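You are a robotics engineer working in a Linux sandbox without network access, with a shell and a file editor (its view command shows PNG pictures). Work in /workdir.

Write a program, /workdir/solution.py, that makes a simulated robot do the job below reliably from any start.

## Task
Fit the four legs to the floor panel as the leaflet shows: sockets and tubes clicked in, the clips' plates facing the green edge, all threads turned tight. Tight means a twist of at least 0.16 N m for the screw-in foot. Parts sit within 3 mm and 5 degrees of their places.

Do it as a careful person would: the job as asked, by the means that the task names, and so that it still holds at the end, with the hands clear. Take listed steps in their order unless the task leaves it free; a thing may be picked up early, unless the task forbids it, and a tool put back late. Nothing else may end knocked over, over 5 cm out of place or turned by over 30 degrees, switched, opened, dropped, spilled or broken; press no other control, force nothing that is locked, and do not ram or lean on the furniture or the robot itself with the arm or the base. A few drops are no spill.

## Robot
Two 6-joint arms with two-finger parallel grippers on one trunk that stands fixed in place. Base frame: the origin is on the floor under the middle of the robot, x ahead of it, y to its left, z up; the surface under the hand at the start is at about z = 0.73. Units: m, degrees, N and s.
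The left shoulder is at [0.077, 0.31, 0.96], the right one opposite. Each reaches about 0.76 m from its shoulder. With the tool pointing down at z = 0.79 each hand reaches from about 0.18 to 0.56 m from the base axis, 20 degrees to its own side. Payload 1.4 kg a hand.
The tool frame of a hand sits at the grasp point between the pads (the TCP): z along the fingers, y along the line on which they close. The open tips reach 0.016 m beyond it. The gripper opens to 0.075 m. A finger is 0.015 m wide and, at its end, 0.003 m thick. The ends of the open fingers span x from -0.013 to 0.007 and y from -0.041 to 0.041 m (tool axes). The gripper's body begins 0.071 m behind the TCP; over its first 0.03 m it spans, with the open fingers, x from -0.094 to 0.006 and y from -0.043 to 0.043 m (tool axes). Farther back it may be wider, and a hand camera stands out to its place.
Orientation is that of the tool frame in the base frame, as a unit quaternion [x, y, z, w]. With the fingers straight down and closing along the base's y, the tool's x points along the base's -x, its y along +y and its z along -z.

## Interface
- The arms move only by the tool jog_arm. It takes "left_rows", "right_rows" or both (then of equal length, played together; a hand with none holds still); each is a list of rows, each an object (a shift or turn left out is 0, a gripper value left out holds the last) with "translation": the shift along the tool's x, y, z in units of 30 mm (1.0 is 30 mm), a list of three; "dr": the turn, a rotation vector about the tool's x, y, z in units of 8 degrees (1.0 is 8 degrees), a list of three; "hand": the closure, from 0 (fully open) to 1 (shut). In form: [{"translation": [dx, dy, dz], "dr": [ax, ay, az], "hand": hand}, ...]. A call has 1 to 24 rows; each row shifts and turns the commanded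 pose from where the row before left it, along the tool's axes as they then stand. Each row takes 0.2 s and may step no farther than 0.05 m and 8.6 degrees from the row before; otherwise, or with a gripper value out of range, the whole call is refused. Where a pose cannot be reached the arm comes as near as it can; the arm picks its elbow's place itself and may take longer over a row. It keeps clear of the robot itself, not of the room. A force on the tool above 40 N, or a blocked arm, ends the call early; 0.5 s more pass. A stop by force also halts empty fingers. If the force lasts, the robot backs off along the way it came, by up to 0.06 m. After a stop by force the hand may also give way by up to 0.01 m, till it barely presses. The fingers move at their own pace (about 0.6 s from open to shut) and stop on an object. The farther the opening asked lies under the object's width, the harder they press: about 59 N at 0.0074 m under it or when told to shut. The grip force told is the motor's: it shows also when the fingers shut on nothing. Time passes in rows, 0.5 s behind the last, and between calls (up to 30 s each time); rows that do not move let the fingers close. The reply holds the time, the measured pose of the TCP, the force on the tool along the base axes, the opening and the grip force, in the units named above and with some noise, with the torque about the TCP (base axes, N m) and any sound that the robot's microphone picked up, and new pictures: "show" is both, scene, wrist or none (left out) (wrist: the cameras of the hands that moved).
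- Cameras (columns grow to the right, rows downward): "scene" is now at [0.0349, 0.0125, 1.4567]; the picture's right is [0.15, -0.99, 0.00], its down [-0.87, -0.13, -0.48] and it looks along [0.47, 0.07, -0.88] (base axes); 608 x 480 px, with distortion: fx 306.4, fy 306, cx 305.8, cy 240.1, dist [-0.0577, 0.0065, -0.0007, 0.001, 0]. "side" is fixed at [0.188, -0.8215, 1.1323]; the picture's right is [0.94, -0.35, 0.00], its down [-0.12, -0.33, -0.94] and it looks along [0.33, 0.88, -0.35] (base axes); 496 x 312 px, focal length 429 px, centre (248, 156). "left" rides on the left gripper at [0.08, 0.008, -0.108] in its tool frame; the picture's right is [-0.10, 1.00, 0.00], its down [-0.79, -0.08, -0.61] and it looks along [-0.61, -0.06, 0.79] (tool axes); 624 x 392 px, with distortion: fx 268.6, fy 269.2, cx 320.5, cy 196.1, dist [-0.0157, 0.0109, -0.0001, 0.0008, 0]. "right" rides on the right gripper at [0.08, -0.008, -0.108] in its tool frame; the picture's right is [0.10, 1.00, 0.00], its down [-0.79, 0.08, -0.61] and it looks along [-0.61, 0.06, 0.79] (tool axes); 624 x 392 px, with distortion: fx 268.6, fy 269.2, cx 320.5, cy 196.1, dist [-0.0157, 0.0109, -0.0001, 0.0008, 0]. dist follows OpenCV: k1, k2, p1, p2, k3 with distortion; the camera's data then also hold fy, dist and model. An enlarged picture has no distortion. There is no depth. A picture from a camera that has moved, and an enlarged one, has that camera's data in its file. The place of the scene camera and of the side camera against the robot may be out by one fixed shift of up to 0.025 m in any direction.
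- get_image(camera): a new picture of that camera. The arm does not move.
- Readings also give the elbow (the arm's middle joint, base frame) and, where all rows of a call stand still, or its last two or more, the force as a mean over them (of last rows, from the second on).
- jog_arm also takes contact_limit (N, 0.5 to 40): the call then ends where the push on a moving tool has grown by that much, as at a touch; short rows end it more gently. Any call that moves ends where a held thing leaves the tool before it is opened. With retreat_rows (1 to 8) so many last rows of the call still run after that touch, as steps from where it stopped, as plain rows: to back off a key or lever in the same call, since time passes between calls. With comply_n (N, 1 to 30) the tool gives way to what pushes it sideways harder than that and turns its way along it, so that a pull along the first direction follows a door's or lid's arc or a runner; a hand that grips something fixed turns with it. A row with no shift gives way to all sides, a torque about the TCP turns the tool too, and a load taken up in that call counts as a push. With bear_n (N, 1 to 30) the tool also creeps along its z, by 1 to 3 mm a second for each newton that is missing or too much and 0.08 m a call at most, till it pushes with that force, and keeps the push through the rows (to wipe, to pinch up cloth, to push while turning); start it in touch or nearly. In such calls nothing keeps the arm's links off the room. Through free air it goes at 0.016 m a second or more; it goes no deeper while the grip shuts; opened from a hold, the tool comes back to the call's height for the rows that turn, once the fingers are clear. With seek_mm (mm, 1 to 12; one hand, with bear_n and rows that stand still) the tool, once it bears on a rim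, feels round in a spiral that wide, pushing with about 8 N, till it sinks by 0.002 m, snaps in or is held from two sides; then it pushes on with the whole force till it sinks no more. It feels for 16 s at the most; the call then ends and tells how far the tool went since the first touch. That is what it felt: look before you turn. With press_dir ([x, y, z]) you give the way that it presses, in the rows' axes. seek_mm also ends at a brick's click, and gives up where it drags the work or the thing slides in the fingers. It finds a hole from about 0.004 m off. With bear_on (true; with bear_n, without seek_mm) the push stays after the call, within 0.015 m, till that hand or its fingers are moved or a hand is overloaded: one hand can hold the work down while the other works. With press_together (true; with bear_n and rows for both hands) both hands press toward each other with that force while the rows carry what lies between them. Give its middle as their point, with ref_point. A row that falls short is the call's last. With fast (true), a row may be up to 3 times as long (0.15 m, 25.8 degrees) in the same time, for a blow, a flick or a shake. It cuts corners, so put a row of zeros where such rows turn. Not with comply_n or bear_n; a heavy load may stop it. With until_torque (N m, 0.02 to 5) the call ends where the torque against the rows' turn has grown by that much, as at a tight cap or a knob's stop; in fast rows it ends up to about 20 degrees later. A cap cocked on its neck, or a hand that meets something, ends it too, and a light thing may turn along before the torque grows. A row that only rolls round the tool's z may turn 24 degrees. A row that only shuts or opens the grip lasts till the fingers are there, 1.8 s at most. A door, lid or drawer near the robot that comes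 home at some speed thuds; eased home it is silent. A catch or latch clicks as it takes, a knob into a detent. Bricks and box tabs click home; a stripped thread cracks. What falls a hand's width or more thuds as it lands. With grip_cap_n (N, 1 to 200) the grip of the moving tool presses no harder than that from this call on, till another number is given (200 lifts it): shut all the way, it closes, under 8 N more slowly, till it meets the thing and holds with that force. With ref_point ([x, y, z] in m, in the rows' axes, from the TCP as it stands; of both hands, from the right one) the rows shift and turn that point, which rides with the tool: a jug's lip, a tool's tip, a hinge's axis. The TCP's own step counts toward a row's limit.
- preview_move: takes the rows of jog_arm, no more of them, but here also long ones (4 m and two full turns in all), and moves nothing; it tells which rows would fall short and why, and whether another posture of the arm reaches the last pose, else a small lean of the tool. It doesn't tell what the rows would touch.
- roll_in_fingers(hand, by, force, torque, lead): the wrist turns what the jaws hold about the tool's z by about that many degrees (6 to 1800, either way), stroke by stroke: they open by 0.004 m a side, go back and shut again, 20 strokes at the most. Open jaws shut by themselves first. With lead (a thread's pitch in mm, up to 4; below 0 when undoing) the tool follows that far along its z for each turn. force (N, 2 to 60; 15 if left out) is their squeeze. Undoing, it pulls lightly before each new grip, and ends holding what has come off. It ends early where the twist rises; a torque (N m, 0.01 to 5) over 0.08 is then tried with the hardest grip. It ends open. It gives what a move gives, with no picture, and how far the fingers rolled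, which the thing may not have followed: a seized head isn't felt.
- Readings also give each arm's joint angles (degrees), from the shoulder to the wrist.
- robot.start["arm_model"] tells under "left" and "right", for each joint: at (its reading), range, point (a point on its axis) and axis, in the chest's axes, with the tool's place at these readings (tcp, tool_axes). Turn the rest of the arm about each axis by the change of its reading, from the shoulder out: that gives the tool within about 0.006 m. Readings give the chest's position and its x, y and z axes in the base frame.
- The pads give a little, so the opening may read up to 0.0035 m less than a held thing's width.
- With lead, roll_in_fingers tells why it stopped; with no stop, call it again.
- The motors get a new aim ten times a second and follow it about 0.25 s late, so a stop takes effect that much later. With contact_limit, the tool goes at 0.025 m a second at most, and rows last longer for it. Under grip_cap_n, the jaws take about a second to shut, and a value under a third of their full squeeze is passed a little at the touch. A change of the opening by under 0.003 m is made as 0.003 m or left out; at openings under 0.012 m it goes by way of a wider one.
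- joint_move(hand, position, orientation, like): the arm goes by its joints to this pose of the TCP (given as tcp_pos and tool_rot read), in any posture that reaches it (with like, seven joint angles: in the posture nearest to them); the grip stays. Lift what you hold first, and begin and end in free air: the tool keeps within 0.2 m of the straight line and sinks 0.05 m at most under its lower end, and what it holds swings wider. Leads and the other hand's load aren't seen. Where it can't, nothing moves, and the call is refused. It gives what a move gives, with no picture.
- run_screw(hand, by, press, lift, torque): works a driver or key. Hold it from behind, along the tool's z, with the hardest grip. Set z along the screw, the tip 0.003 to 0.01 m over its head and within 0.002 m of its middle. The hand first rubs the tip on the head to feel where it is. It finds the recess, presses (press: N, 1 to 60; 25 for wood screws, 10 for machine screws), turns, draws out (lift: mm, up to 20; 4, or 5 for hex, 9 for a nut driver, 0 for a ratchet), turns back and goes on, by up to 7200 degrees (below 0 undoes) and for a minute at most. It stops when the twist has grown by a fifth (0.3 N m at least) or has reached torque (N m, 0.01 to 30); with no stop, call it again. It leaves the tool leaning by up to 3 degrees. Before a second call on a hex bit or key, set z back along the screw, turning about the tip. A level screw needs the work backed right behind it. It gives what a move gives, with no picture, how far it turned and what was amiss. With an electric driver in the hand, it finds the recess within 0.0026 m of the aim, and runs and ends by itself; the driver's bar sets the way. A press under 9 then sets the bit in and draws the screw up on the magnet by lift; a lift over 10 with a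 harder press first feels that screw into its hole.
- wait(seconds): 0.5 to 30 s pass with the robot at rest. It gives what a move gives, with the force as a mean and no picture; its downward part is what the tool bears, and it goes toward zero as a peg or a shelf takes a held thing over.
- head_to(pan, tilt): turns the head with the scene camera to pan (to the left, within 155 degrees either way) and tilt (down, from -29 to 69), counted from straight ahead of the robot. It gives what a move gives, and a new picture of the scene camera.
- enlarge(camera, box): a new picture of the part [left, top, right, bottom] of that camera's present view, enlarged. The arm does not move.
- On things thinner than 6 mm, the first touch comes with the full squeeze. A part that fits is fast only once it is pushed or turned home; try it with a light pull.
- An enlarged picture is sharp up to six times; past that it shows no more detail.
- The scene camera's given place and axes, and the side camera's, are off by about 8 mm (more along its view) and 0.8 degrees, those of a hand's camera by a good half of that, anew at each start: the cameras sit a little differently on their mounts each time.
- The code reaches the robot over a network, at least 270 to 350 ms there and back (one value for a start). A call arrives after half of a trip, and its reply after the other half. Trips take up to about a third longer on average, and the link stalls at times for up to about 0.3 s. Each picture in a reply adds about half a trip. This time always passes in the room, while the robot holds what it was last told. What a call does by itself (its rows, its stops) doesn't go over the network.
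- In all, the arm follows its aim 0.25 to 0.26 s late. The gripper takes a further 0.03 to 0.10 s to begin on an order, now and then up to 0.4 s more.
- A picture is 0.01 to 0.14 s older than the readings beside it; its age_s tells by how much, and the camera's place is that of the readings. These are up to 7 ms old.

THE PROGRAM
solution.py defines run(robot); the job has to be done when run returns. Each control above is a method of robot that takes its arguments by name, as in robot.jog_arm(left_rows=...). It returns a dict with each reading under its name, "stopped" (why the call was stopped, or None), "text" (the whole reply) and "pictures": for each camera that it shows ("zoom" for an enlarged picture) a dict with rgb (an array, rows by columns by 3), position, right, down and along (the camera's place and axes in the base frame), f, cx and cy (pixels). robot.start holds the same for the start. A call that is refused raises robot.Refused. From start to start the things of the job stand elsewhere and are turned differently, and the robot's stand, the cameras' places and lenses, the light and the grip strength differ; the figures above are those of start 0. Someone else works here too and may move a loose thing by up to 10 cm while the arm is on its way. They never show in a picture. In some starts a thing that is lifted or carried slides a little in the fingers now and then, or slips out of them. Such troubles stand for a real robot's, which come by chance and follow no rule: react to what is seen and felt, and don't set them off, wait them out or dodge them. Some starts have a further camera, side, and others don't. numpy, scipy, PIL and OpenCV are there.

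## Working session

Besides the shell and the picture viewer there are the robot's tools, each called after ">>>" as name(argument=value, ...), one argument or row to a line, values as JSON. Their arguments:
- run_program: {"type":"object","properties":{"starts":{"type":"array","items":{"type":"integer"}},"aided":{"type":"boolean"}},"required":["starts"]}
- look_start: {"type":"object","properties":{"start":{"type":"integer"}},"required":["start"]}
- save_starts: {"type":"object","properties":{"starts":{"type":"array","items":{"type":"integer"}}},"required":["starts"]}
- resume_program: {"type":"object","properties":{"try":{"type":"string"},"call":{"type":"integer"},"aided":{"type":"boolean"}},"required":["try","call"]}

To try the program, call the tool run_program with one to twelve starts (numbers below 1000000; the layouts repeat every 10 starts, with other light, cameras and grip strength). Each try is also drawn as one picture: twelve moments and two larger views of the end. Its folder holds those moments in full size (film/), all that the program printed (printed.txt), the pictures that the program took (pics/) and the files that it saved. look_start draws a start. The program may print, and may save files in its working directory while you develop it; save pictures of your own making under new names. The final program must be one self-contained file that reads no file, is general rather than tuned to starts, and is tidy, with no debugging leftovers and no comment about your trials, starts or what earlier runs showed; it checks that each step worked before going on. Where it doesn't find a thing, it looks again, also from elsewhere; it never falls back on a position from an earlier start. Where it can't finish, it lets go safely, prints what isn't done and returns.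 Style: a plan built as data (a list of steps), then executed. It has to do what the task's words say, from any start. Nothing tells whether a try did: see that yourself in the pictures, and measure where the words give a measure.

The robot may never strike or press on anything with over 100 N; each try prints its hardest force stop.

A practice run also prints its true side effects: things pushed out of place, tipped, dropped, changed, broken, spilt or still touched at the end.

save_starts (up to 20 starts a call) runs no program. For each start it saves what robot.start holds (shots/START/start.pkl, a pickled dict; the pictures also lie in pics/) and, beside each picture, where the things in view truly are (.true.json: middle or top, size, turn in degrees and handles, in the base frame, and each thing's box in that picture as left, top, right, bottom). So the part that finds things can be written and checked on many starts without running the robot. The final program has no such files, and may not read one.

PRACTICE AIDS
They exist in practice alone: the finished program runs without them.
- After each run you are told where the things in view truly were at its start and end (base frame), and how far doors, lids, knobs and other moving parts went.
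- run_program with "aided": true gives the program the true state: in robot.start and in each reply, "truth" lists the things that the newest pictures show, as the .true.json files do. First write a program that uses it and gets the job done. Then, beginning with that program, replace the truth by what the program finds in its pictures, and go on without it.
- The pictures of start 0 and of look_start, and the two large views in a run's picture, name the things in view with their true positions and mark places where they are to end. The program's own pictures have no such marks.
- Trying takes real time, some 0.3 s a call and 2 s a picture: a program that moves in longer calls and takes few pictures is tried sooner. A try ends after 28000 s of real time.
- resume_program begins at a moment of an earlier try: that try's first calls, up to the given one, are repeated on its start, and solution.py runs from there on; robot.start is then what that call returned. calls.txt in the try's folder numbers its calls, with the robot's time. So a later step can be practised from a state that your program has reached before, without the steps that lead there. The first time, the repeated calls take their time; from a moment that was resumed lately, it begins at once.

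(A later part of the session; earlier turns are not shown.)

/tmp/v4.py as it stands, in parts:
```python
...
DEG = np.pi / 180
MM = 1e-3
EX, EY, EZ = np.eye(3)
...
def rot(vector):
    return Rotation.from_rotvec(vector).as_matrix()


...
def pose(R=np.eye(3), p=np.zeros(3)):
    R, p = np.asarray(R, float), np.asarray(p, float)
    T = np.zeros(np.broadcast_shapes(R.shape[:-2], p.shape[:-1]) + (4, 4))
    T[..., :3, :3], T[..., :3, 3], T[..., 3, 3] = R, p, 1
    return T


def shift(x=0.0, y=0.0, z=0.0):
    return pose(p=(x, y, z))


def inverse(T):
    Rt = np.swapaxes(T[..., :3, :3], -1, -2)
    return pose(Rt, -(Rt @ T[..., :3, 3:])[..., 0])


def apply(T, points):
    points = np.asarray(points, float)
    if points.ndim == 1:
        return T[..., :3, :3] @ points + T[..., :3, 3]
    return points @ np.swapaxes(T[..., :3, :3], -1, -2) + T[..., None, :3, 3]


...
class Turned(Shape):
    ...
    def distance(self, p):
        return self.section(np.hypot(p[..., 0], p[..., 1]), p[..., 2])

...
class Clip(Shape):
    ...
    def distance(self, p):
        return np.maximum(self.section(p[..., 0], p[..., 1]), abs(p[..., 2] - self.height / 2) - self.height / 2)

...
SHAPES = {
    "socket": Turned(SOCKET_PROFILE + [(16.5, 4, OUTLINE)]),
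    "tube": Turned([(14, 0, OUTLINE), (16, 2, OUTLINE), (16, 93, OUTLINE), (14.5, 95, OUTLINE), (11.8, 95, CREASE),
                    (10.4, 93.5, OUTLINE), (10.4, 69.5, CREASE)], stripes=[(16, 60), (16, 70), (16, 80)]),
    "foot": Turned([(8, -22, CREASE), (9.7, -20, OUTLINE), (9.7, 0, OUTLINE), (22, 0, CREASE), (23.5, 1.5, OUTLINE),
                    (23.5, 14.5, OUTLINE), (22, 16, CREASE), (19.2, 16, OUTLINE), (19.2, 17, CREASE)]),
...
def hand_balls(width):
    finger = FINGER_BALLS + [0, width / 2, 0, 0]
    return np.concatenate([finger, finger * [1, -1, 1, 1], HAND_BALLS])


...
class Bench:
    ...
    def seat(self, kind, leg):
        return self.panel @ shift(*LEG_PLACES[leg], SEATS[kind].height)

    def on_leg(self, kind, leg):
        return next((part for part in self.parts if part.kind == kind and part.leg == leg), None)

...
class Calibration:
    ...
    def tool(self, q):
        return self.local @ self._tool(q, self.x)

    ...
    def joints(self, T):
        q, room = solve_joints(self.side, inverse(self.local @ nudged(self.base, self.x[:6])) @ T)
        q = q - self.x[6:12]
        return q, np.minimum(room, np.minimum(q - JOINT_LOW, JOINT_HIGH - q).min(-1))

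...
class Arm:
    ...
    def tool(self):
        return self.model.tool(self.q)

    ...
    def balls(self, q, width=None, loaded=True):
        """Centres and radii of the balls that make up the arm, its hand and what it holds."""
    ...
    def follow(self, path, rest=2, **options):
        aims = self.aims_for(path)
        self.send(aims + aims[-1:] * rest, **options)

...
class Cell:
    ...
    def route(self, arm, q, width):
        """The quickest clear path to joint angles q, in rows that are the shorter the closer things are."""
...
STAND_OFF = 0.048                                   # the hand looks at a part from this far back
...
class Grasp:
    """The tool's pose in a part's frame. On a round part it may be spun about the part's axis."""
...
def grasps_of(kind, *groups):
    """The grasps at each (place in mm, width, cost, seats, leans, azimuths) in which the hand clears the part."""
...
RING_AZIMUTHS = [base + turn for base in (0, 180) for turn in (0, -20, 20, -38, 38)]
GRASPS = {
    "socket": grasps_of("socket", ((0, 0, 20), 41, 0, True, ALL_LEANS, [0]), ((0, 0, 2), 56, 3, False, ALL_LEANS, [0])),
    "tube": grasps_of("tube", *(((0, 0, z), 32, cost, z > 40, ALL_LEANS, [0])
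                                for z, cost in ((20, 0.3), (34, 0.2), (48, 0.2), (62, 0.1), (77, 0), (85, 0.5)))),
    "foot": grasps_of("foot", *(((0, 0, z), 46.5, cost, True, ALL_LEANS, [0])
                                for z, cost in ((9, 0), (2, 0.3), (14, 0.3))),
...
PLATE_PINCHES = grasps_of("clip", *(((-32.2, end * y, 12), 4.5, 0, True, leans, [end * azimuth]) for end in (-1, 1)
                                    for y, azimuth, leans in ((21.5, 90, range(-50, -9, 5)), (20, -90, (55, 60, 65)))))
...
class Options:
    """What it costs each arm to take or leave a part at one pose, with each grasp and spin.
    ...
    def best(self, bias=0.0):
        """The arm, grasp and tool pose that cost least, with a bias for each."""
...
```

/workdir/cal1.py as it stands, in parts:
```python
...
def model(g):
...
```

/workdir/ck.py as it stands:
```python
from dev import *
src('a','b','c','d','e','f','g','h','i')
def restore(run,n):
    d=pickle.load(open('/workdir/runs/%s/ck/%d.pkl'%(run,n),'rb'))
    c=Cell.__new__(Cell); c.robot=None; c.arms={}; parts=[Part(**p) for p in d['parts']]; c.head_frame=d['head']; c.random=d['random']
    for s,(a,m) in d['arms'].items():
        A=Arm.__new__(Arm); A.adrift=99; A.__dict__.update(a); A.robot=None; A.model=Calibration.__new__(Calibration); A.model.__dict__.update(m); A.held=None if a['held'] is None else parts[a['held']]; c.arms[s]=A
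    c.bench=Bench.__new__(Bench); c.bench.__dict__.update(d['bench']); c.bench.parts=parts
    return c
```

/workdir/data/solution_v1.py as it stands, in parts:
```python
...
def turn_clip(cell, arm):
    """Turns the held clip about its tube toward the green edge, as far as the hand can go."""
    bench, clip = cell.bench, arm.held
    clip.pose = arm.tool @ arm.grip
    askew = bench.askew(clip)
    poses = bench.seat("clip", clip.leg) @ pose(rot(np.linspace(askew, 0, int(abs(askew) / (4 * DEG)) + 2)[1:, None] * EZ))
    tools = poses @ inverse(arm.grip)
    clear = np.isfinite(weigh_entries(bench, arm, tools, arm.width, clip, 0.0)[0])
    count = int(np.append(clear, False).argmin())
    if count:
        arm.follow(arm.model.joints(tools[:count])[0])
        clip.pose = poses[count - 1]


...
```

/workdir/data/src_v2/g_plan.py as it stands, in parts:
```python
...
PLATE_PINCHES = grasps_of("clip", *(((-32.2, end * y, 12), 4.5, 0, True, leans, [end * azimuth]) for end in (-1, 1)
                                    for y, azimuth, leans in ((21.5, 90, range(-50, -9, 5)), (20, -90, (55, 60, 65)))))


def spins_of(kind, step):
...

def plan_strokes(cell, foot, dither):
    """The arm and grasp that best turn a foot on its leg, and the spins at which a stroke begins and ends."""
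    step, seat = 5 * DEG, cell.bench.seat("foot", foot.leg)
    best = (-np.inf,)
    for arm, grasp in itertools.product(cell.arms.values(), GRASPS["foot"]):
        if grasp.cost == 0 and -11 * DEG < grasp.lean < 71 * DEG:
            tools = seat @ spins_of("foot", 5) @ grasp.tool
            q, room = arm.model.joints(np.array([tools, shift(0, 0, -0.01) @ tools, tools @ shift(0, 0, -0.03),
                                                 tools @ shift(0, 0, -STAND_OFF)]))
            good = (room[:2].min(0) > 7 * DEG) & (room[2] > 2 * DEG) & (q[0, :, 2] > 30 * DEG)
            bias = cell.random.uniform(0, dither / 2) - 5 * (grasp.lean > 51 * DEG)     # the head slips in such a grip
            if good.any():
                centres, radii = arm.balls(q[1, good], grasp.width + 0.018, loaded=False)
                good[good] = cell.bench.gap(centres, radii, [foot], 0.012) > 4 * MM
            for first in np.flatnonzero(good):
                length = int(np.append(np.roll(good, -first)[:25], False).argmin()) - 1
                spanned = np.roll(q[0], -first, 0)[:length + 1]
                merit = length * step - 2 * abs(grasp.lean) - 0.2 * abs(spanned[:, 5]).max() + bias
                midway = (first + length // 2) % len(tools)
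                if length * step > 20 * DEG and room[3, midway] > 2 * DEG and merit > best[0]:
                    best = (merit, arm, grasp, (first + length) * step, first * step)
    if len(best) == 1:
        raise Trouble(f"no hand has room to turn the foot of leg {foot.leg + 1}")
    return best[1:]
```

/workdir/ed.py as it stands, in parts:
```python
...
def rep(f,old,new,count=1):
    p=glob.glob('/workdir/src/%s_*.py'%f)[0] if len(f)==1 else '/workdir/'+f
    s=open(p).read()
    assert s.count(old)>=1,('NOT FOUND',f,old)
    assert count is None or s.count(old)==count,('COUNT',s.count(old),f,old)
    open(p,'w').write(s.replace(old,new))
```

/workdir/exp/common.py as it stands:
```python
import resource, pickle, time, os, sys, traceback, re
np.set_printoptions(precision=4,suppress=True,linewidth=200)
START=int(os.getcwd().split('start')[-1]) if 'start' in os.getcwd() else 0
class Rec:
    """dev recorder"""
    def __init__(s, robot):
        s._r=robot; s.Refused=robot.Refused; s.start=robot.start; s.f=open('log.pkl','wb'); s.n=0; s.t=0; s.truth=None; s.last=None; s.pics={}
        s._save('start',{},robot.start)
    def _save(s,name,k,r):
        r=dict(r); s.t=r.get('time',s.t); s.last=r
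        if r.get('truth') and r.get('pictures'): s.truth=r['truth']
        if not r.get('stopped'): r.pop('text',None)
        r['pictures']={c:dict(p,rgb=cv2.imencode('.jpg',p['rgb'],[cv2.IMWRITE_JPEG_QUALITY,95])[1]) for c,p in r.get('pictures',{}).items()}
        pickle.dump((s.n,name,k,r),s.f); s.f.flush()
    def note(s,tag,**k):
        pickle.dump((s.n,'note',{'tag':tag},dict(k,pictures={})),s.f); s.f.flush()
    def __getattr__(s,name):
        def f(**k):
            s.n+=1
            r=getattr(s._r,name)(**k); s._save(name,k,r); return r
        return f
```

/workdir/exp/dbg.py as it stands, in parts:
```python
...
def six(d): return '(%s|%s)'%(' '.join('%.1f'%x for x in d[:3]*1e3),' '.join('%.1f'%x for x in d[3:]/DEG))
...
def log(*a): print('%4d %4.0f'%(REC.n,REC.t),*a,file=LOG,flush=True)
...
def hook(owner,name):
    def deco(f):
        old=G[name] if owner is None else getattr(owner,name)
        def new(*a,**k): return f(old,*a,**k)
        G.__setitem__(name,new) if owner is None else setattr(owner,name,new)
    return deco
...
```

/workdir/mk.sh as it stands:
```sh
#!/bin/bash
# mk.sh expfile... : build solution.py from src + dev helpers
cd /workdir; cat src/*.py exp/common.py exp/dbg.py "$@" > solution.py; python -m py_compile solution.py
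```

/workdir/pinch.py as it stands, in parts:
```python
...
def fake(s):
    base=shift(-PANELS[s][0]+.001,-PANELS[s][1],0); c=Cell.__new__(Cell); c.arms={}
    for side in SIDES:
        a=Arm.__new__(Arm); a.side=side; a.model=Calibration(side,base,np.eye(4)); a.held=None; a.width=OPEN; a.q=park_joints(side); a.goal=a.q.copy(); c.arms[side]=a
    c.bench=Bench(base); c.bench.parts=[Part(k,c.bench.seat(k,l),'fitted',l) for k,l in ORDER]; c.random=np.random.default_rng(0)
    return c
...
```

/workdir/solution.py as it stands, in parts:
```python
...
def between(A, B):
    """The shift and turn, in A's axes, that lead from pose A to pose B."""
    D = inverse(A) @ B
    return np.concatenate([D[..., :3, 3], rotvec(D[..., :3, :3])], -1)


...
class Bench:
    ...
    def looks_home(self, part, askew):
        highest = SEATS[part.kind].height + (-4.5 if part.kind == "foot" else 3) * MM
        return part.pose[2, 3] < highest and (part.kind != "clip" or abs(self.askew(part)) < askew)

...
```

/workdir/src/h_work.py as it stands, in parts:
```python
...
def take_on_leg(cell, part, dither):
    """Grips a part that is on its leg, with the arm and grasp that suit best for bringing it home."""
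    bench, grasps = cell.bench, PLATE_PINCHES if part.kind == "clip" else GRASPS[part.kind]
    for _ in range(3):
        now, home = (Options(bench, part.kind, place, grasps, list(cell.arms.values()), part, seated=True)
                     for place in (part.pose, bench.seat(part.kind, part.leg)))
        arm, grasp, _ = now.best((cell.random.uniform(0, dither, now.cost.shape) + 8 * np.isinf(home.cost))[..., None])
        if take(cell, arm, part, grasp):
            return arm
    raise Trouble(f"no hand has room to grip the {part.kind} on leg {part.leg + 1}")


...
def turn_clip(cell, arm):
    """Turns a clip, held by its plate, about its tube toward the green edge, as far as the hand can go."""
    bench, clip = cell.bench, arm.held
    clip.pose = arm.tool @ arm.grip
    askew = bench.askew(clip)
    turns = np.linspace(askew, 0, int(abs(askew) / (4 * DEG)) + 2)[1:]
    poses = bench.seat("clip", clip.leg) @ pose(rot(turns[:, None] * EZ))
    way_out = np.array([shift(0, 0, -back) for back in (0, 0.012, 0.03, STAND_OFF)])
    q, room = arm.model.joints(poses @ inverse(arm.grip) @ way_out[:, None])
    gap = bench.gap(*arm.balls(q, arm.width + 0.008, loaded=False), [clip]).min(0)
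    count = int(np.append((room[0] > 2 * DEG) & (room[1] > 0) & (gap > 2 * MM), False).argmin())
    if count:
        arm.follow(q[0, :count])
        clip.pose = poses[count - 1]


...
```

```bash
cd /workdir && cp -r src data/src_v4 && cat ed.py && python - <<'E'
from ed import rep
rep('g','''                                    for y, azimuth, leans in ((21.5, 90, range(-50, -9, 5)), (20, -90, (55, 60, 65)))))
''','''                                    for y, azimuth, leans in ((21.5, 90, range(-50, -9, 5)), (20, -90, (55, 60, 65)))))
RING_HOLDS = grasps_of("clip", ((0, 0, 14), 41.6, 6, True, (-48, -40, -32, 56), RING_AZIMUTHS))   # under a foot's head
''')
rep('g','''def plan_strokes(cell, foot, dither):
''','''def clip_arc(bench, arm, clip, grasp):
    """The way that a clip in this grasp can be turned about its tube toward the green edge.

    Returns the clip's poses on the way, the joint angles for them and the share of the turn that is left.
    """
    askew = bench.askew(clip)
    turns = np.linspace(askew, 0, int(abs(askew) / (4 * DEG)) + 2)[1:]
    poses = bench.seat("clip", clip.leg) @ pose(rot(turns[:, None] * EZ))
    way_out = np.array([shift(0, 0, -back) for back in (0, 0.012, 0.03, STAND_OFF)])
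    q, room = arm.model.joints(poses @ grasp.tool @ way_out[:, None])
    gap = bench.gap(*arm.balls(q, grasp.width + 0.008, loaded=False), [clip]).min(0)
    count = int(np.append((room[0] > 2 * DEG) & (room[1] > 0) & (gap > 2 * MM), False).argmin())
    return poses[:count], q[0, :count], 1 - count / len(turns)


def plan_hold(cell, part, dither):
    """The arm and grasp that suit best for bringing home a part that is on its leg."""
    bench, arms = cell.bench, list(cell.arms.values())
    grasps = PLATE_PINCHES + RING_HOLDS if part.kind == "clip" else GRASPS[part.kind]
    now, home = (Options(bench, part.kind, place, grasps, arms, part, seated=True)
                 for place in (part.pose, bench.seat(part.kind, part.leg)))
    bias = cell.random.uniform(0, dither, now.cost.shape)
    if part.kind == "clip":
        for a, g in np.argwhere(np.isfinite(now.cost)):
            left = clip_arc(bench, arms[a], part, grasps[g])[2]
            bias[a, g] += np.inf if left == 1 else 6 * (left > 0) + 16 * left
    else:
        bias += 8 * np.isinf(home.cost)
    return now.best(bias[..., None])[:2]


def plan_strokes(cell, foot, dither):
''')
rep('h','''    """Grips a part that is on its leg, with the arm and grasp that suit best for bringing it home."""
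    bench, grasps = cell.bench, PLATE_PINCHES if part.kind == "clip" else GRASPS[part.kind]
    for _ in range(3):
        now, home = (Options(bench, part.kind, place, grasps, list(cell.arms.values()), part, seated=True)
                     for place in (part.pose, bench.seat(part.kind, part.leg)))
        arm, grasp, _ = now.best((cell.random.uniform(0, dither, now.cost.shape) + 8 * np.isinf(home.cost))[..., None])
''','''    """Grips a part that is on its leg. Returns the arm that holds it."""
    for _ in range(3):
        arm, grasp = plan_hold(cell, part, dither)
''')
rep('h','''    """Turns a clip, held by its plate, about its tube toward the green edge, as far as the hand can go."""
    bench, clip = cell.bench, arm.held
    clip.pose = arm.tool @ arm.grip
    askew = bench.askew(clip)
    turns = np.linspace(askew, 0, int(abs(askew) / (4 * DEG)) + 2)[1:]
    poses = bench.seat("clip", clip.leg) @ pose(rot(turns[:, None] * EZ))
    way_out = np.array([shift(0, 0, -back) for back in (0, 0.012, 0.03, STAND_OFF)])
    q, room = arm.model.joints(poses @ inverse(arm.grip) @ way_out[:, None])
    gap = bench.gap(*arm.balls(q, arm.width + 0.008, loaded=False), [clip]).min(0)
    count = int(np.append((room[0] > 2 * DEG) & (room[1] > 0) & (gap > 2 * MM), False).argmin())
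    if count:
        arm.follow(q[0, :count])
        clip.pose = poses[count - 1]
''','''    """Turns the held clip about its tube toward the green edge, as far as the hand can go."""
    clip = arm.held
    clip.pose = arm.tool @ arm.grip
    poses, path, _ = clip_arc(cell.bench, arm, clip, Grasp(inverse(arm.grip), arm.width))
    if len(path):
        arm.follow(path)
        clip.pose = poses[-1]
''')
E
cat > cover2.py <<'E'
from pinch import *
import time
print(len(RING_HOLDS))
c=fake(0); foot=c.bench.on_leg('foot',2); foot.pose=shift(0,0,-.009)@foot.pose
d={}
for g in RING_HOLDS:
    b=hand_balls(g.width); P=apply(inverse(foot.pose)@c.bench.seat('clip',2)@g.tool,b[:,:3]); d.setdefault(round(g.lean/DEG),[]).append(round(1e3*(SHAPES['foot'].distance(P)-b[:,3]).min(),1))
print('shut fingers to foot',{k:(len(v),min(v)) for k,v in d.items()})
for s in map(int,sys.argv[1]):
    c=fake(s); bench=c.bench; line=''; t0=time.time(); N=0
    for l in range(4): f=bench.on_leg('foot',l); f.pose=shift(0,0,-.009)@f.pose
    for leg in (2,3):
        clip=bench.on_leg('clip',leg)
        for ask in (-175,-150,-130,-110,-95,-80,-65,-50,-35,-25,-15,-8,-4,4,8,15,25,35,50,65,80,95,110,130,150,175):
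            clip.pose=bench.seat('clip',leg)@pose(rot(EZ*ask*DEG)); w=''
            for i in range(6):
                if abs(bench.askew(clip))<2.5*DEG: break
                try:
                    arm,g=plan_hold(c,clip,0); N+=1
                    q,room=arm.model.joints(clip.pose@g.tool@shift(0,0,-STAND_OFF)); c.route(arm,q,g.width+.01)
                except Trouble as e: w+='X' if 'room' in str(e) else 'W'; break
                clip.pose=clip_arc(bench,arm,clip,g)[0][-1]; w+='r' if g.width>.02 else 'p'
            line+=w+' '
        clip.pose=bench.seat('clip',leg); line+='| '
    print(s,line,'%.1fs each'%((time.time()-t0)/N),flush=True)
E
(python cover2.py 0124 > /tmp/c1.txt 2>&1 & python cover2.py 5789 > /tmp/c2.txt 2>&1; wait); cat /tmp/c1.txt /tmp/c2.txt
```

```text
import glob
def rep(f,old,new,count=1):
    p=glob.glob('/workdir/src/%s_*.py'%f)[0] if len(f)==1 else '/workdir/'+f
    s=open(p).read()
    assert s.count(old)>=1,('NOT FOUND',f,old)
    assert count is None or s.count(old)==count,('COUNT',s.count(old),f,old)
    open(p,'w').write(s.replace(old,new))
24
shut fingers to foot {-48: (6, np.float64(21.3)), -40: (6, np.float64(18.4)), -32: (6, np.float64(11.8)), 56: (6, np.float64(1.3))}
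0 rp rp rp rp rp rp p p p p p p p p p p p r r r r r r pr pr pr | prp prp rp rp rp r p p p p p p p p p p p p p p rp rp rp rp rp prp |  0.2s each
1 prp rp rp rp rp rp r p p p p p p p p p p p p p r r rp rp pr ppr | pr pr pr r r r p p p p p p p p p p p p p r pp rp rp rp rp rp |  0.1s each
2 rp rp p p p p p p p p p p p p p p p p p r r r r pp pp pp | pp pp pp pp r r r p p p p p p p p p p p p p p p p p rp rp |  0.1s each
4 pprp prp prp rp rp pp pp pp p p p p p p p p p p p p rp rp prp prp prp pprp | prp rp rp rp rp rp p p p p p p p p p p p p p p rp rp rp prp prp prp |  0.2s each
24
shut fingers to foot {-48: (6, np.float64(21.3)), -40: (6, np.float64(18.4)), -32: (6, np.float64(11.8)), 56: (6, np.float64(1.3))}
5 prp prp prp rp rp pp pp r p p p p p p p p p p p p rp rp rp rp prp prp | prp rp rp rp rp rp p p p p p p p p p p p p p p pp rp rp prp prp prp |  0.2s each
7 prp rp rp rp rp rp r p p p p p p p p p p p p p r r rp rp prp prp | pr pr pr r r r p p p p p p p p p p p p p r rp rp rp rp rp rp |  0.1s each
8 rp rp rp rp rp pp r p p p p p p p p p p p p p r r r pr pr pr | pr pr rp r r r p p p p p p p p p p p p p r pp rp rp rp rp prp |  0.1s each
9 rrp prp prp rp rp p p p p p p p p p p p p p p p p rp prp prp prp pprp | prp rp rp r r r p p p p p p p p p p p p p p rp rp rp rp prp prp |  0.2s each
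```

```bash
cd /workdir && python - <<'E'
from ed import rep
rep('g','(-48, -40, -32, 56)','(-48, -40, -32, 60)')
rep('h','''    for _ in range(4):
        if bench.looks_home(clip''','''    for _ in range(5):
        if bench.looks_home(clip''')
E
(python cover2.py 0124 > /tmp/c1.txt 2>&1 & python cover2.py 5789 > /tmp/c2.txt 2>&1; wait); cat /tmp/c1.txt /tmp/c2.txt | grep -c "X\|W"; head -2 /tmp/c1.txt
cat > exp/askew.py <<'E'
MOST_TROUBLES=10
WRONG=dict(zip((2,3),{0:(98,-90),1:(-85,95),2:(170,40),4:(-45,-130),5:(85,-100),7:(130,-70),8:(-120,150),9:(-95,80)}[START%10])); FLAG=[True]
@hook(Bench,'seat')
def _(old,b,kind,leg):
    T=old(b,kind,leg); return T@pose(rot(EZ*WRONG[leg]*DEG)) if FLAG[0] and kind=='clip' else T
@hook(Bench,'askew')
def _(old,b,clip):
    a=old(b,clip); return (a-WRONG[clip.leg]*DEG+np.pi)%(2*np.pi)-np.pi if FLAG[0] else a
@hook(Bench,'looks_home')
def _(old,b,part,askew): return old(b,part,25*DEG if FLAG[0] else askew)
@hook(None,'inspect')
def _(old,c,dither): FLAG[0]=False; old(c,dither)
@hook(None,'turn_clip')
def _(old,c,arm):
    clip=arm.held; a=c.bench.askew(clip); old(c,arm); log('  TURNED leg',clip.leg+1,'w %.1f'%(arm.width*1e3),'%.1f -> %.1f'%(a/DEG,c.bench.askew(clip)/DEG),'off',six(between(arm.wanted,arm.tool)))
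E
./mk.sh exp/askew.py
```

```text
0
24
shut fingers to foot {-48: (6, np.float64(21.3)), -40: (6, np.float64(18.4)), -32: (6, np.float64(11.8)), 60: (6, np.float64(3.5))}
```

>>> run_program(
  starts=[80,81,82,84,85,87,88,89],
  aided=true,
)

```text
start 80: the program ran to its end; ended at 1883 s after 883 calls; force stops 0; side effects: none; picture: runs/034_start80/film.png
truly, at the start (base frame, m): plinth clip middle [0.548, 0.524, 0.748], turned -30.0 degrees; plinth clip middle [0.54, 0.411, 0.748], turned 80.0 degrees; leg socket middle [0.313, 0.47, 0.758], turned 45.0 degrees; leg tube middle [0.311, -0.254, 0.755], turned 58.0 degrees; screw-in foot middle [0.607, -0.288, 0.758], turned 6.0 degrees; leg socket middle [0.443, 0.547, 0.757], turned 16.0 degrees; leg tube middle [0.47, -0.361, 0.753], turned -78.0 degrees; screw-in foot middle [0.481, -0.151, 0.76], turned 19.0 degrees; leg socket middle [0.552, 0.335, 0.757], turned 29.0 degrees; leg tube middle [0.474, -0.223, 0.786], turned 79.0 degrees; screw-in foot middle [0.615, -0.158, 0.758], turned -42.0 degrees; leg socket middle [0.424, 0.312, 0.758], turned -166.0 degrees; leg tube middle [0.311, -0.006, 0.755], turned 15.0 degrees; screw-in foot middle [0.292, -0.107, 0.758], turned -24.0 degrees; leg kit board middle [0.475, 0.11, 0.747], turned -90.0 degrees; cross screwdriver middle [0.73, -0.201, 0.831], turned -90.0 degrees
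truly, at the end (base frame, m): plinth clip middle [0.408, 0.212, 0.792], turned -91.0 degrees; plinth clip middle [0.403, 0.013, 0.792], turned -92.0 degrees; leg socket middle [0.414, 0.212, 0.765], turned 42.0 degrees; leg tube middle [0.409, 0.012, 0.809], turned 137.0 degrees; screw-in foot middle [0.409, 0.012, 0.854], turned 45.0 degrees; leg socket middle [0.564, 0.209, 0.765], turned -30.0 degrees; leg tube middle [0.414, 0.212, 0.809], turned -80.0 degrees; screw-in foot middle [0.564, 0.209, 0.854], turned 162.0 degrees; leg socket middle [0.409, 0.012, 0.765], turned -15.0 degrees; leg tube middle [0.559, 0.009, 0.809], turned 122.0 degrees; screw-in foot middle [0.414, 0.212, 0.854], turned 3.0 degrees; leg socket middle [0.559, 0.009, 0.765], turned 169.0 degrees; leg tube middle [0.564, 0.209, 0.809], turned -104.0 degrees; screw-in foot middle [0.559, 0.009, 0.854], turned 15.0 degrees
truly, parts that move: way bar (green end pushed in: it drives in; red: o slides from -5 (shut) to 5 (open) mm: 5 at the start, 5 to 5 on the way, 5 at the end; electric cross screwdriver shaft turns from 0 (shut) to 360 (open) degrees: -0 at the start, -0 to -0 on the way, -0 at the end
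All four legs are fitted.
calls 883 time 1877 cpu 84

start 81: the program ran to its end; ended at 2008 s after 943 calls; force stops 0; side effects: none; picture: runs/034_start81/film.png
truly, at the start (base frame, m): plinth clip middle [0.593, 0.348, 0.748], turned -61.0 degrees; plinth clip middle [0.528, 0.166, 0.748], turned 126.0 degrees; leg socket middle [0.509, 0.372, 0.757], turned 93.0 degrees; leg tube middle [0.39, -0.434, 0.755], turned 163.0 degrees; screw-in foot middle [0.321, -0.413, 0.758], turned 86.0 degrees; leg socket middle [0.361, 0.158, 0.758], turned -83.0 degrees; leg tube middle [0.485, -0.256, 0.755], turned 168.0 degrees; screw-in foot middle [0.432, -0.334, 0.758], turned -159.0 degrees; leg socket middle [0.298, 0.312, 0.757], turned 123.0 degrees; leg tube middle [0.581, -0.481, 0.755], turned 85.0 degrees; screw-in foot middle [0.463, -0.473, 0.759], turned -44.0 degrees; leg socket middle [0.344, 0.393, 0.757], turned -177.0 degrees; leg tube middle [0.643, -0.368, 0.755], turned 43.0 degrees; screw-in foot middle [0.633, -0.277, 0.758], turned 147.0 degrees; leg kit board middle [0.475, -0.04, 0.747], turned -90.0 degrees; unit floor panel middle [0.476, -0.04, 0.748], turned -90.0 degrees
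truly, at the end (base frame, m): plinth clip middle [0.403, -0.141, 0.792], turned -91.0 degrees; plinth clip middle [0.404, 0.057, 0.792], turned -91.0 degrees; leg socket middle [0.56, 0.058, 0.765], turned 58.0 degrees; leg tube middle [0.56, -0.142, 0.809], turned -103.0 degrees; screw-in foot middle [0.41, -0.142, 0.854], turned 135.0 degrees; leg socket middle [0.56, -0.142, 0.765], turned -44.0 degrees; leg tube middle [0.56, 0.058, 0.809], turned -117.0 degrees; screw-in foot middle [0.41, 0.058, 0.854], turned -109.0 degrees; leg socket middle [0.41, 0.058, 0.765], turned 89.0 degrees; leg tube middle [0.41, -0.142, 0.809], turned -55.0 degrees; screw-in foot middle [0.56, -0.142, 0.854], turned 45.0 degrees; leg socket middle [0.41, -0.142, 0.765], turned 98.0 degrees; leg tube middle [0.41, 0.058, 0.809], turned -169.0 degrees; screw-in foot middle [0.56, 0.058, 0.854], turned 177.0 degrees
truly, parts that move: way bar (green end pushed in: it drives in; red: o slides from -5 (shut) to 5 (open) mm: 5 at the start, 5 to 5 on the way, 5 at the end; electric cross screwdriver shaft turns from 0 (shut) to 360 (open) degrees: -0 at the start, -0 to -0 on the way, -0 at the end
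While trying to click in the tube of leg 2: the hand has no room for that grasp.
All four legs are fitted.
calls 943 time 2002 cpu 67

start 82: the program ran to its end; ended at 2169 s after 1036 calls; force stops 0; side effects: none; picture: runs/034_start82/film.png
truly, at the start (base frame, m): plinth clip middle [0.636, 0.397, 0.748], turned -3.0 degrees; plinth clip middle [0.707, 0.329, 0.748], turned -3.0 degrees; leg socket middle [0.499, 0.461, 0.758], turned 10.0 degrees; leg tube middle [0.359, 0.122, 0.755], turned 16.0 degrees; screw-in foot middle [0.344, -0.122, 0.758], turned -130.0 degrees; leg socket middle [0.426, 0.249, 0.758], turned -1.0 degrees; leg tube middle [0.661, -0.291, 0.755], turned 2.0 degrees; screw-in foot middle [0.494, -0.411, 0.749], turned 35.0 degrees; leg socket middle [0.345, 0.416, 0.757], turned -127.0 degrees; leg tube middle [0.381, -0.301, 0.755], turned 94.0 degrees; screw-in foot middle [0.617, -0.356, 0.762], turned -72.0 degrees; leg socket middle [0.528, 0.252, 0.758], turned 107.0 degrees; leg tube middle [0.397, -0.349, 0.755], turned 88.0 degrees; screw-in foot middle [0.53, -0.172, 0.76], turned 162.0 degrees; leg kit board middle [0.525, 0.06, 0.747], turned -90.0 degrees; unit floor panel middle [0.526, 0.06, 0.748], turned -90.0 degrees
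truly, at the end (base frame, m): plinth clip middle [0.452, -0.039, 0.792], turned -91.0 degrees; plinth clip middle [0.456, 0.16, 0.792], turned -90.0 degrees; leg socket middle [0.459, -0.039, 0.765], turned -66.0 degrees; leg tube middle [0.612, 0.158, 0.809], turned -122.0 degrees; screw-in foot middle [0.612, 0.158, 0.854], turned -91.0 degrees; leg socket middle [0.609, -0.042, 0.765], turned -35.0 degrees; leg tube middle [0.462, 0.161, 0.809], turned -118.0 degrees; screw-in foot middle [0.459, -0.039, 0.854], turned 79.0 degrees; leg socket middle [0.462, 0.161, 0.765], turned -163.0 degrees; leg tube middle [0.609, -0.042, 0.809], turned 131.0 degrees; screw-in foot middle [0.609, -0.042, 0.854], turned -52.0 degrees; leg socket middle [0.612, 0.158, 0.765], turned 156.0 degrees; leg tube middle [0.459, -0.039, 0.809], turned 147.0 degrees; screw-in foot middle [0.462, 0.161, 0.854], turned 155.0 degrees
While trying to slide a clip onto leg 3, its plate toward the green edge: the fingers have not shut on the clip as they should.
All four legs are fitted.
calls 1036 time 2164 cpu 63

start 84: the program ran to its end; ended at 2078 s after 1171 calls; force stops 0; side effects: none; picture: runs/034_start84/film.png
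truly, at the start (base frame, m): plinth clip middle [0.579, 0.376, 0.748], turned -3.0 degrees; plinth clip middle [0.609, 0.092, 0.748], turned -115.0 degrees; leg socket middle [0.28, 0.289, 0.758], turned 148.0 degrees; leg tube middle [0.439, -0.163, 0.786], turned -69.0 degrees; screw-in foot middle [0.564, -0.216, 0.758], turned 175.0 degrees; leg socket middle [0.504, 0.279, 0.757], turned -49.0 degrees; leg tube middle [0.439, -0.229, 0.755], turned -177.0 degrees; screw-in foot middle [0.301, -0.326, 0.758], turned -169.0 degrees; leg socket middle [0.386, 0.253, 0.758], turned -159.0 degrees; leg tube middle [0.541, -0.152, 0.755], turned 160.0 degrees; screw-in foot middle [0.244, -0.101, 0.758], turned -155.0 degrees; leg socket middle [0.386, 0.496, 0.757], turned -66.0 degrees; leg tube middle [0.604, -0.025, 0.755], turned -155.0 degrees; screw-in foot middle [0.49, -0.447, 0.749], turned 24.0 degrees; unit floor panel middle [0.426, 0.06, 0.748], turned -90.0 degrees; leg kit board middle [0.425, 0.06, 0.747], turned -90.0 degrees
truly, at the end (base frame, m): plinth clip middle [0.406, -0.009, 0.795], turned -48.0 degrees; plinth clip middle [0.252, 0.122, 0.8], turned -71.0 degrees; leg socket middle [0.258, 0.126, 0.773], turned 148.0 degrees; leg tube middle [0.507, 0.108, 0.816], turned -10.0 degrees; screw-in foot middle [0.507, 0.106, 0.861], turned -117.0 degrees; leg socket middle [0.41, -0.004, 0.768], turned -39.0 degrees; leg tube middle [0.258, 0.124, 0.817], turned -75.0 degrees; screw-in foot middle [0.41, -0.008, 0.857], turned -70.0 degrees; leg socket middle [0.507, 0.11, 0.772], turned -68.0 degrees; leg tube middle [0.41, -0.006, 0.812], turned 7.0 degrees; screw-in foot middle [0.355, 0.236, 0.866], turned -11.0 degrees; leg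 socket middle [0.355, 0.24, 0.777], turned -66.0 degrees; leg tube middle [0.355, 0.238, 0.821], turned -105.0 degrees; screw-in foot middle [0.258, 0.122, 0.862], turned 73.0 degrees
truly, parts that move: way bar (green end pushed in: it drives in; red: o slides from -5 (shut) to 5 (open) mm: 5 at the start, 5 to 5 on the way, 5 at the end; electric cross screwdriver shaft turns from 0 (shut) to 360 (open) degrees: -0 at the start, -0 to -0 on the way, -0 at the end
While trying to slide a clip onto leg 3, its plate toward the green edge: the left arm stopped: stopped in row 1 (left hand): the held thing left the tool; the commanded pose is now the measured one.
While trying to slide a clip onto leg 4, its plate toward the green edge: the left arm stopped: stopped in row 8 (left hand): the held thing left the tool; the commanded pose is now the measured one.
While trying to slide a clip onto leg 4, its plate toward the green edge: the panel is not to be made out.
While trying to slide a clip onto leg 4, its plate toward the green edge: the panel is not to be made out.
While trying to slide a clip onto leg 4, its plate toward the green edge: the panel is not to be made out.
While trying to slide a clip onto leg 4, its plate toward the green edge: the panel is not to be made out.
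While trying to slide a clip onto leg 4, its plate toward the green edge: the panel is not to be made out.
While trying to slide a clip onto leg 4, its plate toward the green edge: the panel is not to be made out.
Not done: slide a clip onto leg 4, its plate toward the green edge; park the hands and inspect the work.
calls 1171 time 2070 cpu 75

start 85: the program ran to its end; ended at 1942 s after 1090 calls; force stops 0; side effects: none; picture: runs/034_start85/film.png
truly, at the start (base frame, m): plinth clip middle [0.558, 0.422, 0.748], turned 162.0 degrees; plinth clip middle [0.421, 0.437, 0.748], turned -14.0 degrees; leg socket middle [0.279, 0.412, 0.758], turned -158.0 degrees; leg tube middle [0.239, -0.27, 0.755], turned -15.0 degrees; screw-in foot middle [0.598, -0.291, 0.758], turned 82.0 degrees; leg socket middle [0.542, 0.232, 0.757], turned 115.0 degrees; leg tube middle [0.447, -0.441, 0.755], turned 54.0 degrees; screw-in foot middle [0.351, -0.348, 0.757], turned 26.0 degrees; leg socket middle [0.251, 0.292, 0.757], turned -128.0 degrees; leg tube middle [0.559, -0.416, 0.755], turned 56.0 degrees; screw-in foot middle [0.263, -0.346, 0.758], turned -158.0 degrees; leg socket middle [0.466, 0.213, 0.758], turned 179.0 degrees; leg tube middle [0.438, -0.205, 0.755], turned -173.0 degrees; screw-in foot middle [0.38, -0.442, 0.758], turned -14.0 degrees
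truly, at the end (base frame, m): plinth clip middle [0.335, -0.078, 0.799], turned -98.0 degrees; plinth clip middle [0.522, 0.019, 0.8], turned 72.0 degrees; leg socket middle [0.344, -0.082, 0.773], turned 2.0 degrees; leg tube middle [0.589, -0.107, 0.835], turned 96.0 degrees; screw-in foot middle [0.587, -0.102, 0.879], turned 57.0 degrees; leg socket middle [0.592, -0.111, 0.791], turned 44.0 degrees; leg tube middle [0.342, -0.077, 0.816], turned 0.0 degrees; screw-in foot middle [0.512, 0.027, 0.861], turned -95.0 degrees; leg socket middle [0.518, 0.018, 0.773], turned 142.0 degrees; leg tube middle [0.515, 0.022, 0.816], turned 36.0 degrees; screw-in foot middle [0.339, -0.073, 0.861], turned -173.0 degrees; leg socket middle [0.419, -0.211, 0.791], turned 141.0 degrees; leg tube middle [0.416, -0.206, 0.835], turned -179.0 degrees; screw-in foot middle [0.413, -0.202, 0.879], turned -24.0 degrees
truly, parts that move: way bar (green end pushed in: it drives in; red: o slides from -5 (shut) to 5 (open) mm: 5 at the start, 5 to 5 on the way, 5 at the end; electric cross screwdriver shaft turns from 0 (shut) to 360 (open) degrees: -0 at the start, -0 to -0 on the way, -0 at the end
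While trying to slide a clip onto leg 3, its plate toward the green edge: the right arm stopped: stopped in row 19 (right hand): the held thing left the tool; the commanded pose is now the measured one.
While trying to slide a clip onto leg 3, its plate toward the green edge: the panel is not to be made out.
While trying to slide a clip onto leg 3, its plate toward the green edge: the panel is not to be made out.
While trying to slide a clip onto leg 3, its plate toward the green edge: the panel is not to be made out.
While trying to slide a clip onto leg 3, its plate toward the green edge: the panel is not to be made out.
While trying to slide a clip onto leg 3, its plate toward the green edge: the panel is not to be made out.
While trying to slide a clip onto leg 3, its plate toward the green edge: the panel is not to be made out.
Not done: slide a clip onto leg 3, its plate toward the green edge; slide a clip onto leg 4, its plate toward the green edge; park the hands and inspect the work.
calls 1090 time 1934 cpu 62

start 87: the program ran to its end; ended at 2589 s after 1387 calls; force stops 0; side effects: none; picture: runs/034_start87/film.png
truly, at the start (base frame, m): plinth clip middle [0.568, 0.32, 0.748], turned -86.0 degrees; plinth clip middle [0.658, 0.146, 0.748], turned -27.0 degrees; leg socket middle [0.317, 0.218, 0.758], turned -122.0 degrees; leg tube middle [0.634, -0.482, 0.755], turned -13.0 degrees; screw-in foot middle [0.564, -0.534, 0.758], turned 8.0 degrees; leg socket middle [0.299, 0.309, 0.757], turned 167.0 degrees; leg tube middle [0.354, -0.451, 0.755], turned -160.0 degrees; screw-in foot middle [0.31, -0.306, 0.758], turned 108.0 degrees; leg socket middle [0.548, 0.167, 0.757], turned -18.0 degrees; leg tube middle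 [0.428, -0.534, 0.755], turned -52.0 degrees; screw-in foot middle [0.607, -0.336, 0.758], turned -65.0 degrees; leg socket middle [0.448, 0.34, 0.757], turned -21.0 degrees; leg tube middle [0.478, -0.416, 0.786], turned 105.0 degrees; screw-in foot middle [0.308, -0.388, 0.758], turned -16.0 degrees; leg kit board middle [0.475, -0.09, 0.747], turned -90.0 degrees; unit floor panel middle [0.476, -0.09, 0.748], turned -90.0 degrees
truly, at the end (base frame, m): plinth clip middle [0.301, -0.069, 0.792], turned -169.0 degrees; plinth clip middle [0.504, -0.056, 0.792], turned 24.0 degrees; leg socket middle [0.32, -0.224, 0.765], turned 100.0 degrees; leg tube middle [0.501, -0.051, 0.809], turned 93.0 degrees; screw-in foot middle [0.519, -0.2, 0.854], turned -5.0 degrees; leg socket middle [0.501, -0.051, 0.765], turned 39.0 degrees; leg tube middle [0.519, -0.2, 0.809], turned -173.0 degrees; screw-in foot middle [0.302, -0.075, 0.854], turned 44.0 degrees; leg socket middle [0.302, -0.075, 0.765], turned -169.0 degrees; leg tube middle [0.302, -0.075, 0.809], turned 145.0 degrees; screw-in foot middle [0.501, -0.051, 0.854], turned -118.0 degrees; leg socket middle [0.519, -0.2, 0.765], turned -144.0 degrees; leg tube middle [0.32, -0.224, 0.809], turned 57.0 degrees; screw-in foot middle [0.32, -0.224, 0.854], turned -39.0 degrees
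truly, parts that move: way bar (green end pushed in: it drives in; red: o slides from -5 (shut) to 5 (open) mm: 5 at the start, 5 to 5 on the way, 5 at the end; electric cross screwdriver shaft turns from 0 (shut) to 360 (open) degrees: -0 at the start, -0 to -0 on the way, -0 at the end
While trying to screw in the foot of leg 2 till it is tight: the foot on leg 2 does not get tight.
While trying to slide a clip onto leg 3, its plate toward the green edge: the right arm stopped: stopped in row 9 (right hand): the held thing left the tool; the commanded pose is now the measured one.
While trying to slide a clip onto leg 3, its plate toward the green edge: the panel is not to be made out.
While trying to slide a clip onto leg 3, its plate toward the green edge: the panel is not to be made out.
While trying to slide a clip onto leg 3, its plate toward the green edge: the panel is not to be made out.
While trying to slide a clip onto leg 3, its plate toward the green edge: the panel is not to be made out.
While trying to slide a clip onto leg 3, its plate toward the green edge: the panel is not to be made out.
While trying to slide a clip onto leg 3, its plate toward the green edge: the panel is not to be made out.
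Not done: slide a clip onto leg 3, its plate toward the green edge; slide a clip onto leg 4, its plate toward the green edge; park the hands and inspect the work.
calls 1387 time 2580 cpu 62

start 88: the program ran to its end; ended at 2035 s after 959 calls; force stops 0; side effects: none; picture: runs/034_start88/film.png
truly, at the start (base frame, m): plinth clip middle [0.564, 0.353, 0.748], turned -70.0 degrees; plinth clip middle [0.625, 0.219, 0.748], turned 156.0 degrees; leg socket middle [0.315, 0.279, 0.757], turned 92.0 degrees; leg tube middle [0.306, 0.017, 0.755], turned -29.0 degrees; screw-in foot middle [0.535, -0.215, 0.762], turned -90.0 degrees; leg socket middle [0.545, 0.435, 0.757], turned 106.0 degrees; leg tube middle [0.302, -0.093, 0.755], turned 150.0 degrees; screw-in foot middle [0.375, -0.384, 0.758], turned 133.0 degrees; leg socket middle [0.649, 0.341, 0.757], turned -57.0 degrees; leg tube middle [0.489, -0.3, 0.755], turned -179.0 degrees; screw-in foot middle [0.481, -0.512, 0.749], turned 105.0 degrees; leg socket middle [0.302, 0.203, 0.757], turned -87.0 degrees; leg tube middle [0.554, -0.429, 0.755], turned -78.0 degrees; screw-in foot middle [0.616, -0.289, 0.758], turned 165.0 degrees
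truly, at the end (base frame, m): plinth clip middle [0.401, -0.089, 0.792], turned -91.0 degrees; plinth clip middle [0.403, 0.109, 0.792], turned -90.0 degrees; leg socket middle [0.408, -0.09, 0.765], turned 81.0 degrees; leg tube middle [0.559, 0.109, 0.809], turned -146.0 degrees; screw-in foot middle [0.559, 0.109, 0.854], turned -121.0 degrees; leg socket middle [0.559, 0.109, 0.765], turned 70.0 degrees; leg tube middle [0.558, -0.091, 0.809], turned 138.0 degrees; screw-in foot middle [0.408, -0.09, 0.854], turned 39.0 degrees; leg socket middle [0.409, 0.11, 0.765], turned -123.0 degrees; leg tube middle [0.409, 0.11, 0.809], turned -170.0 degrees; screw-in foot middle [0.409, 0.11, 0.854], turned -93.0 degrees; leg socket middle [0.558, -0.091, 0.765], turned -126.0 degrees; leg tube middle [0.408, -0.09, 0.809], turned -80.0 degrees; screw-in foot middle [0.558, -0.091, 0.854], turned -175.0 degrees
truly, parts that move: way bar (green end pushed in: it drives in; red: o slides from -5 (shut) to 5 (open) mm: 5 at the start, 5 to 5 on the way, 5 at the end; electric cross screwdriver shaft turns from 0 (shut) to 360 (open) degrees: -0 at the start, -0 to -0 on the way, -0 at the end
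While trying to slide a clip onto leg 3, its plate toward the green edge: a clip is no longer where it was.
While trying to screw in the foot of leg 1 till it is tight: the right arm stopped: stopped in row 6 (right hand): the held thing left the tool; the commanded pose is now the measured one.
All four legs are fitted.
calls 959 time 2030 cpu 84

start 89: the program ran to its end; ended at 1959 s after 927 calls; force stops 0; side effects: none; picture: runs/034_start89/film.png
truly, at the start (base frame, m): plinth clip middle [0.565, 0.453, 0.748], turned -68.0 degrees; plinth clip middle [0.249, 0.315, 0.748], turned 130.0 degrees; leg socket middle [0.269, 0.455, 0.758], turned -153.0 degrees; leg tube middle [0.542, -0.264, 0.755], turned 176.0 degrees; screw-in foot middle [0.277, -0.242, 0.758], turned 6.0 degrees; leg socket middle [0.572, 0.35, 0.757], turned 121.0 degrees; leg tube middle [0.505, -0.367, 0.752], turned -73.0 degrees; screw-in foot middle [0.367, -0.349, 0.758], turned -162.0 degrees; leg socket middle [0.419, 0.513, 0.757], turned -173.0 degrees; leg tube middle [0.554, -0.186, 0.755], turned -138.0 degrees; screw-in foot middle [0.598, -0.107, 0.758], turned -12.0 degrees; leg socket middle [0.473, 0.427, 0.758], turned 17.0 degrees; leg tube middle [0.238, -0.03, 0.755], turned -40.0 degrees; screw-in foot middle [0.422, -0.214, 0.758], turned -5.0 degrees; leg kit board middle [0.425, 0.11, 0.747], turned -90.0 degrees; unit floor panel middle [0.426, 0.11, 0.748], turned -90.0 degrees
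truly, at the end (base frame, m): plinth clip middle [0.354, 0.01, 0.792], turned -90.0 degrees; plinth clip middle [0.353, 0.211, 0.792], turned -90.0 degrees; leg socket middle [0.361, 0.01, 0.765], turned -160.0 degrees; leg tube middle [0.509, 0.211, 0.809], turned -116.0 degrees; screw-in foot middle [0.509, 0.211, 0.854], turned 65.0 degrees; leg socket middle [0.359, 0.21, 0.765], turned 105.0 degrees; leg tube middle [0.51, 0.011, 0.809], turned 142.0 degrees; screw-in foot middle [0.51, 0.011, 0.854], turned -116.0 degrees; leg socket middle [0.509, 0.211, 0.765], turned 139.0 degrees; leg tube middle [0.36, 0.01, 0.809], turned -107.0 degrees; screw-in foot middle [0.359, 0.21, 0.854], turned 45.0 degrees; leg socket middle [0.51, 0.011, 0.765], turned -25.0 degrees; leg tube middle [0.359, 0.21, 0.809], turned 114.0 degrees; screw-in foot middle [0.36, 0.01, 0.854], turned -4.0 degrees
truly, parts that move: way bar (green end pushed in: it drives in; red: o slides from -5 (shut) to 5 (open) mm: 5 at the start, 5 to 5 on the way, 5 at the end; electric cross screwdriver shaft turns from 0 (shut) to 360 (open) degrees: -0 at the start, -0 to -0 on the way, -0 at the end
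All four legs are fitted.
calls 927 time 1954 cpu 60
```

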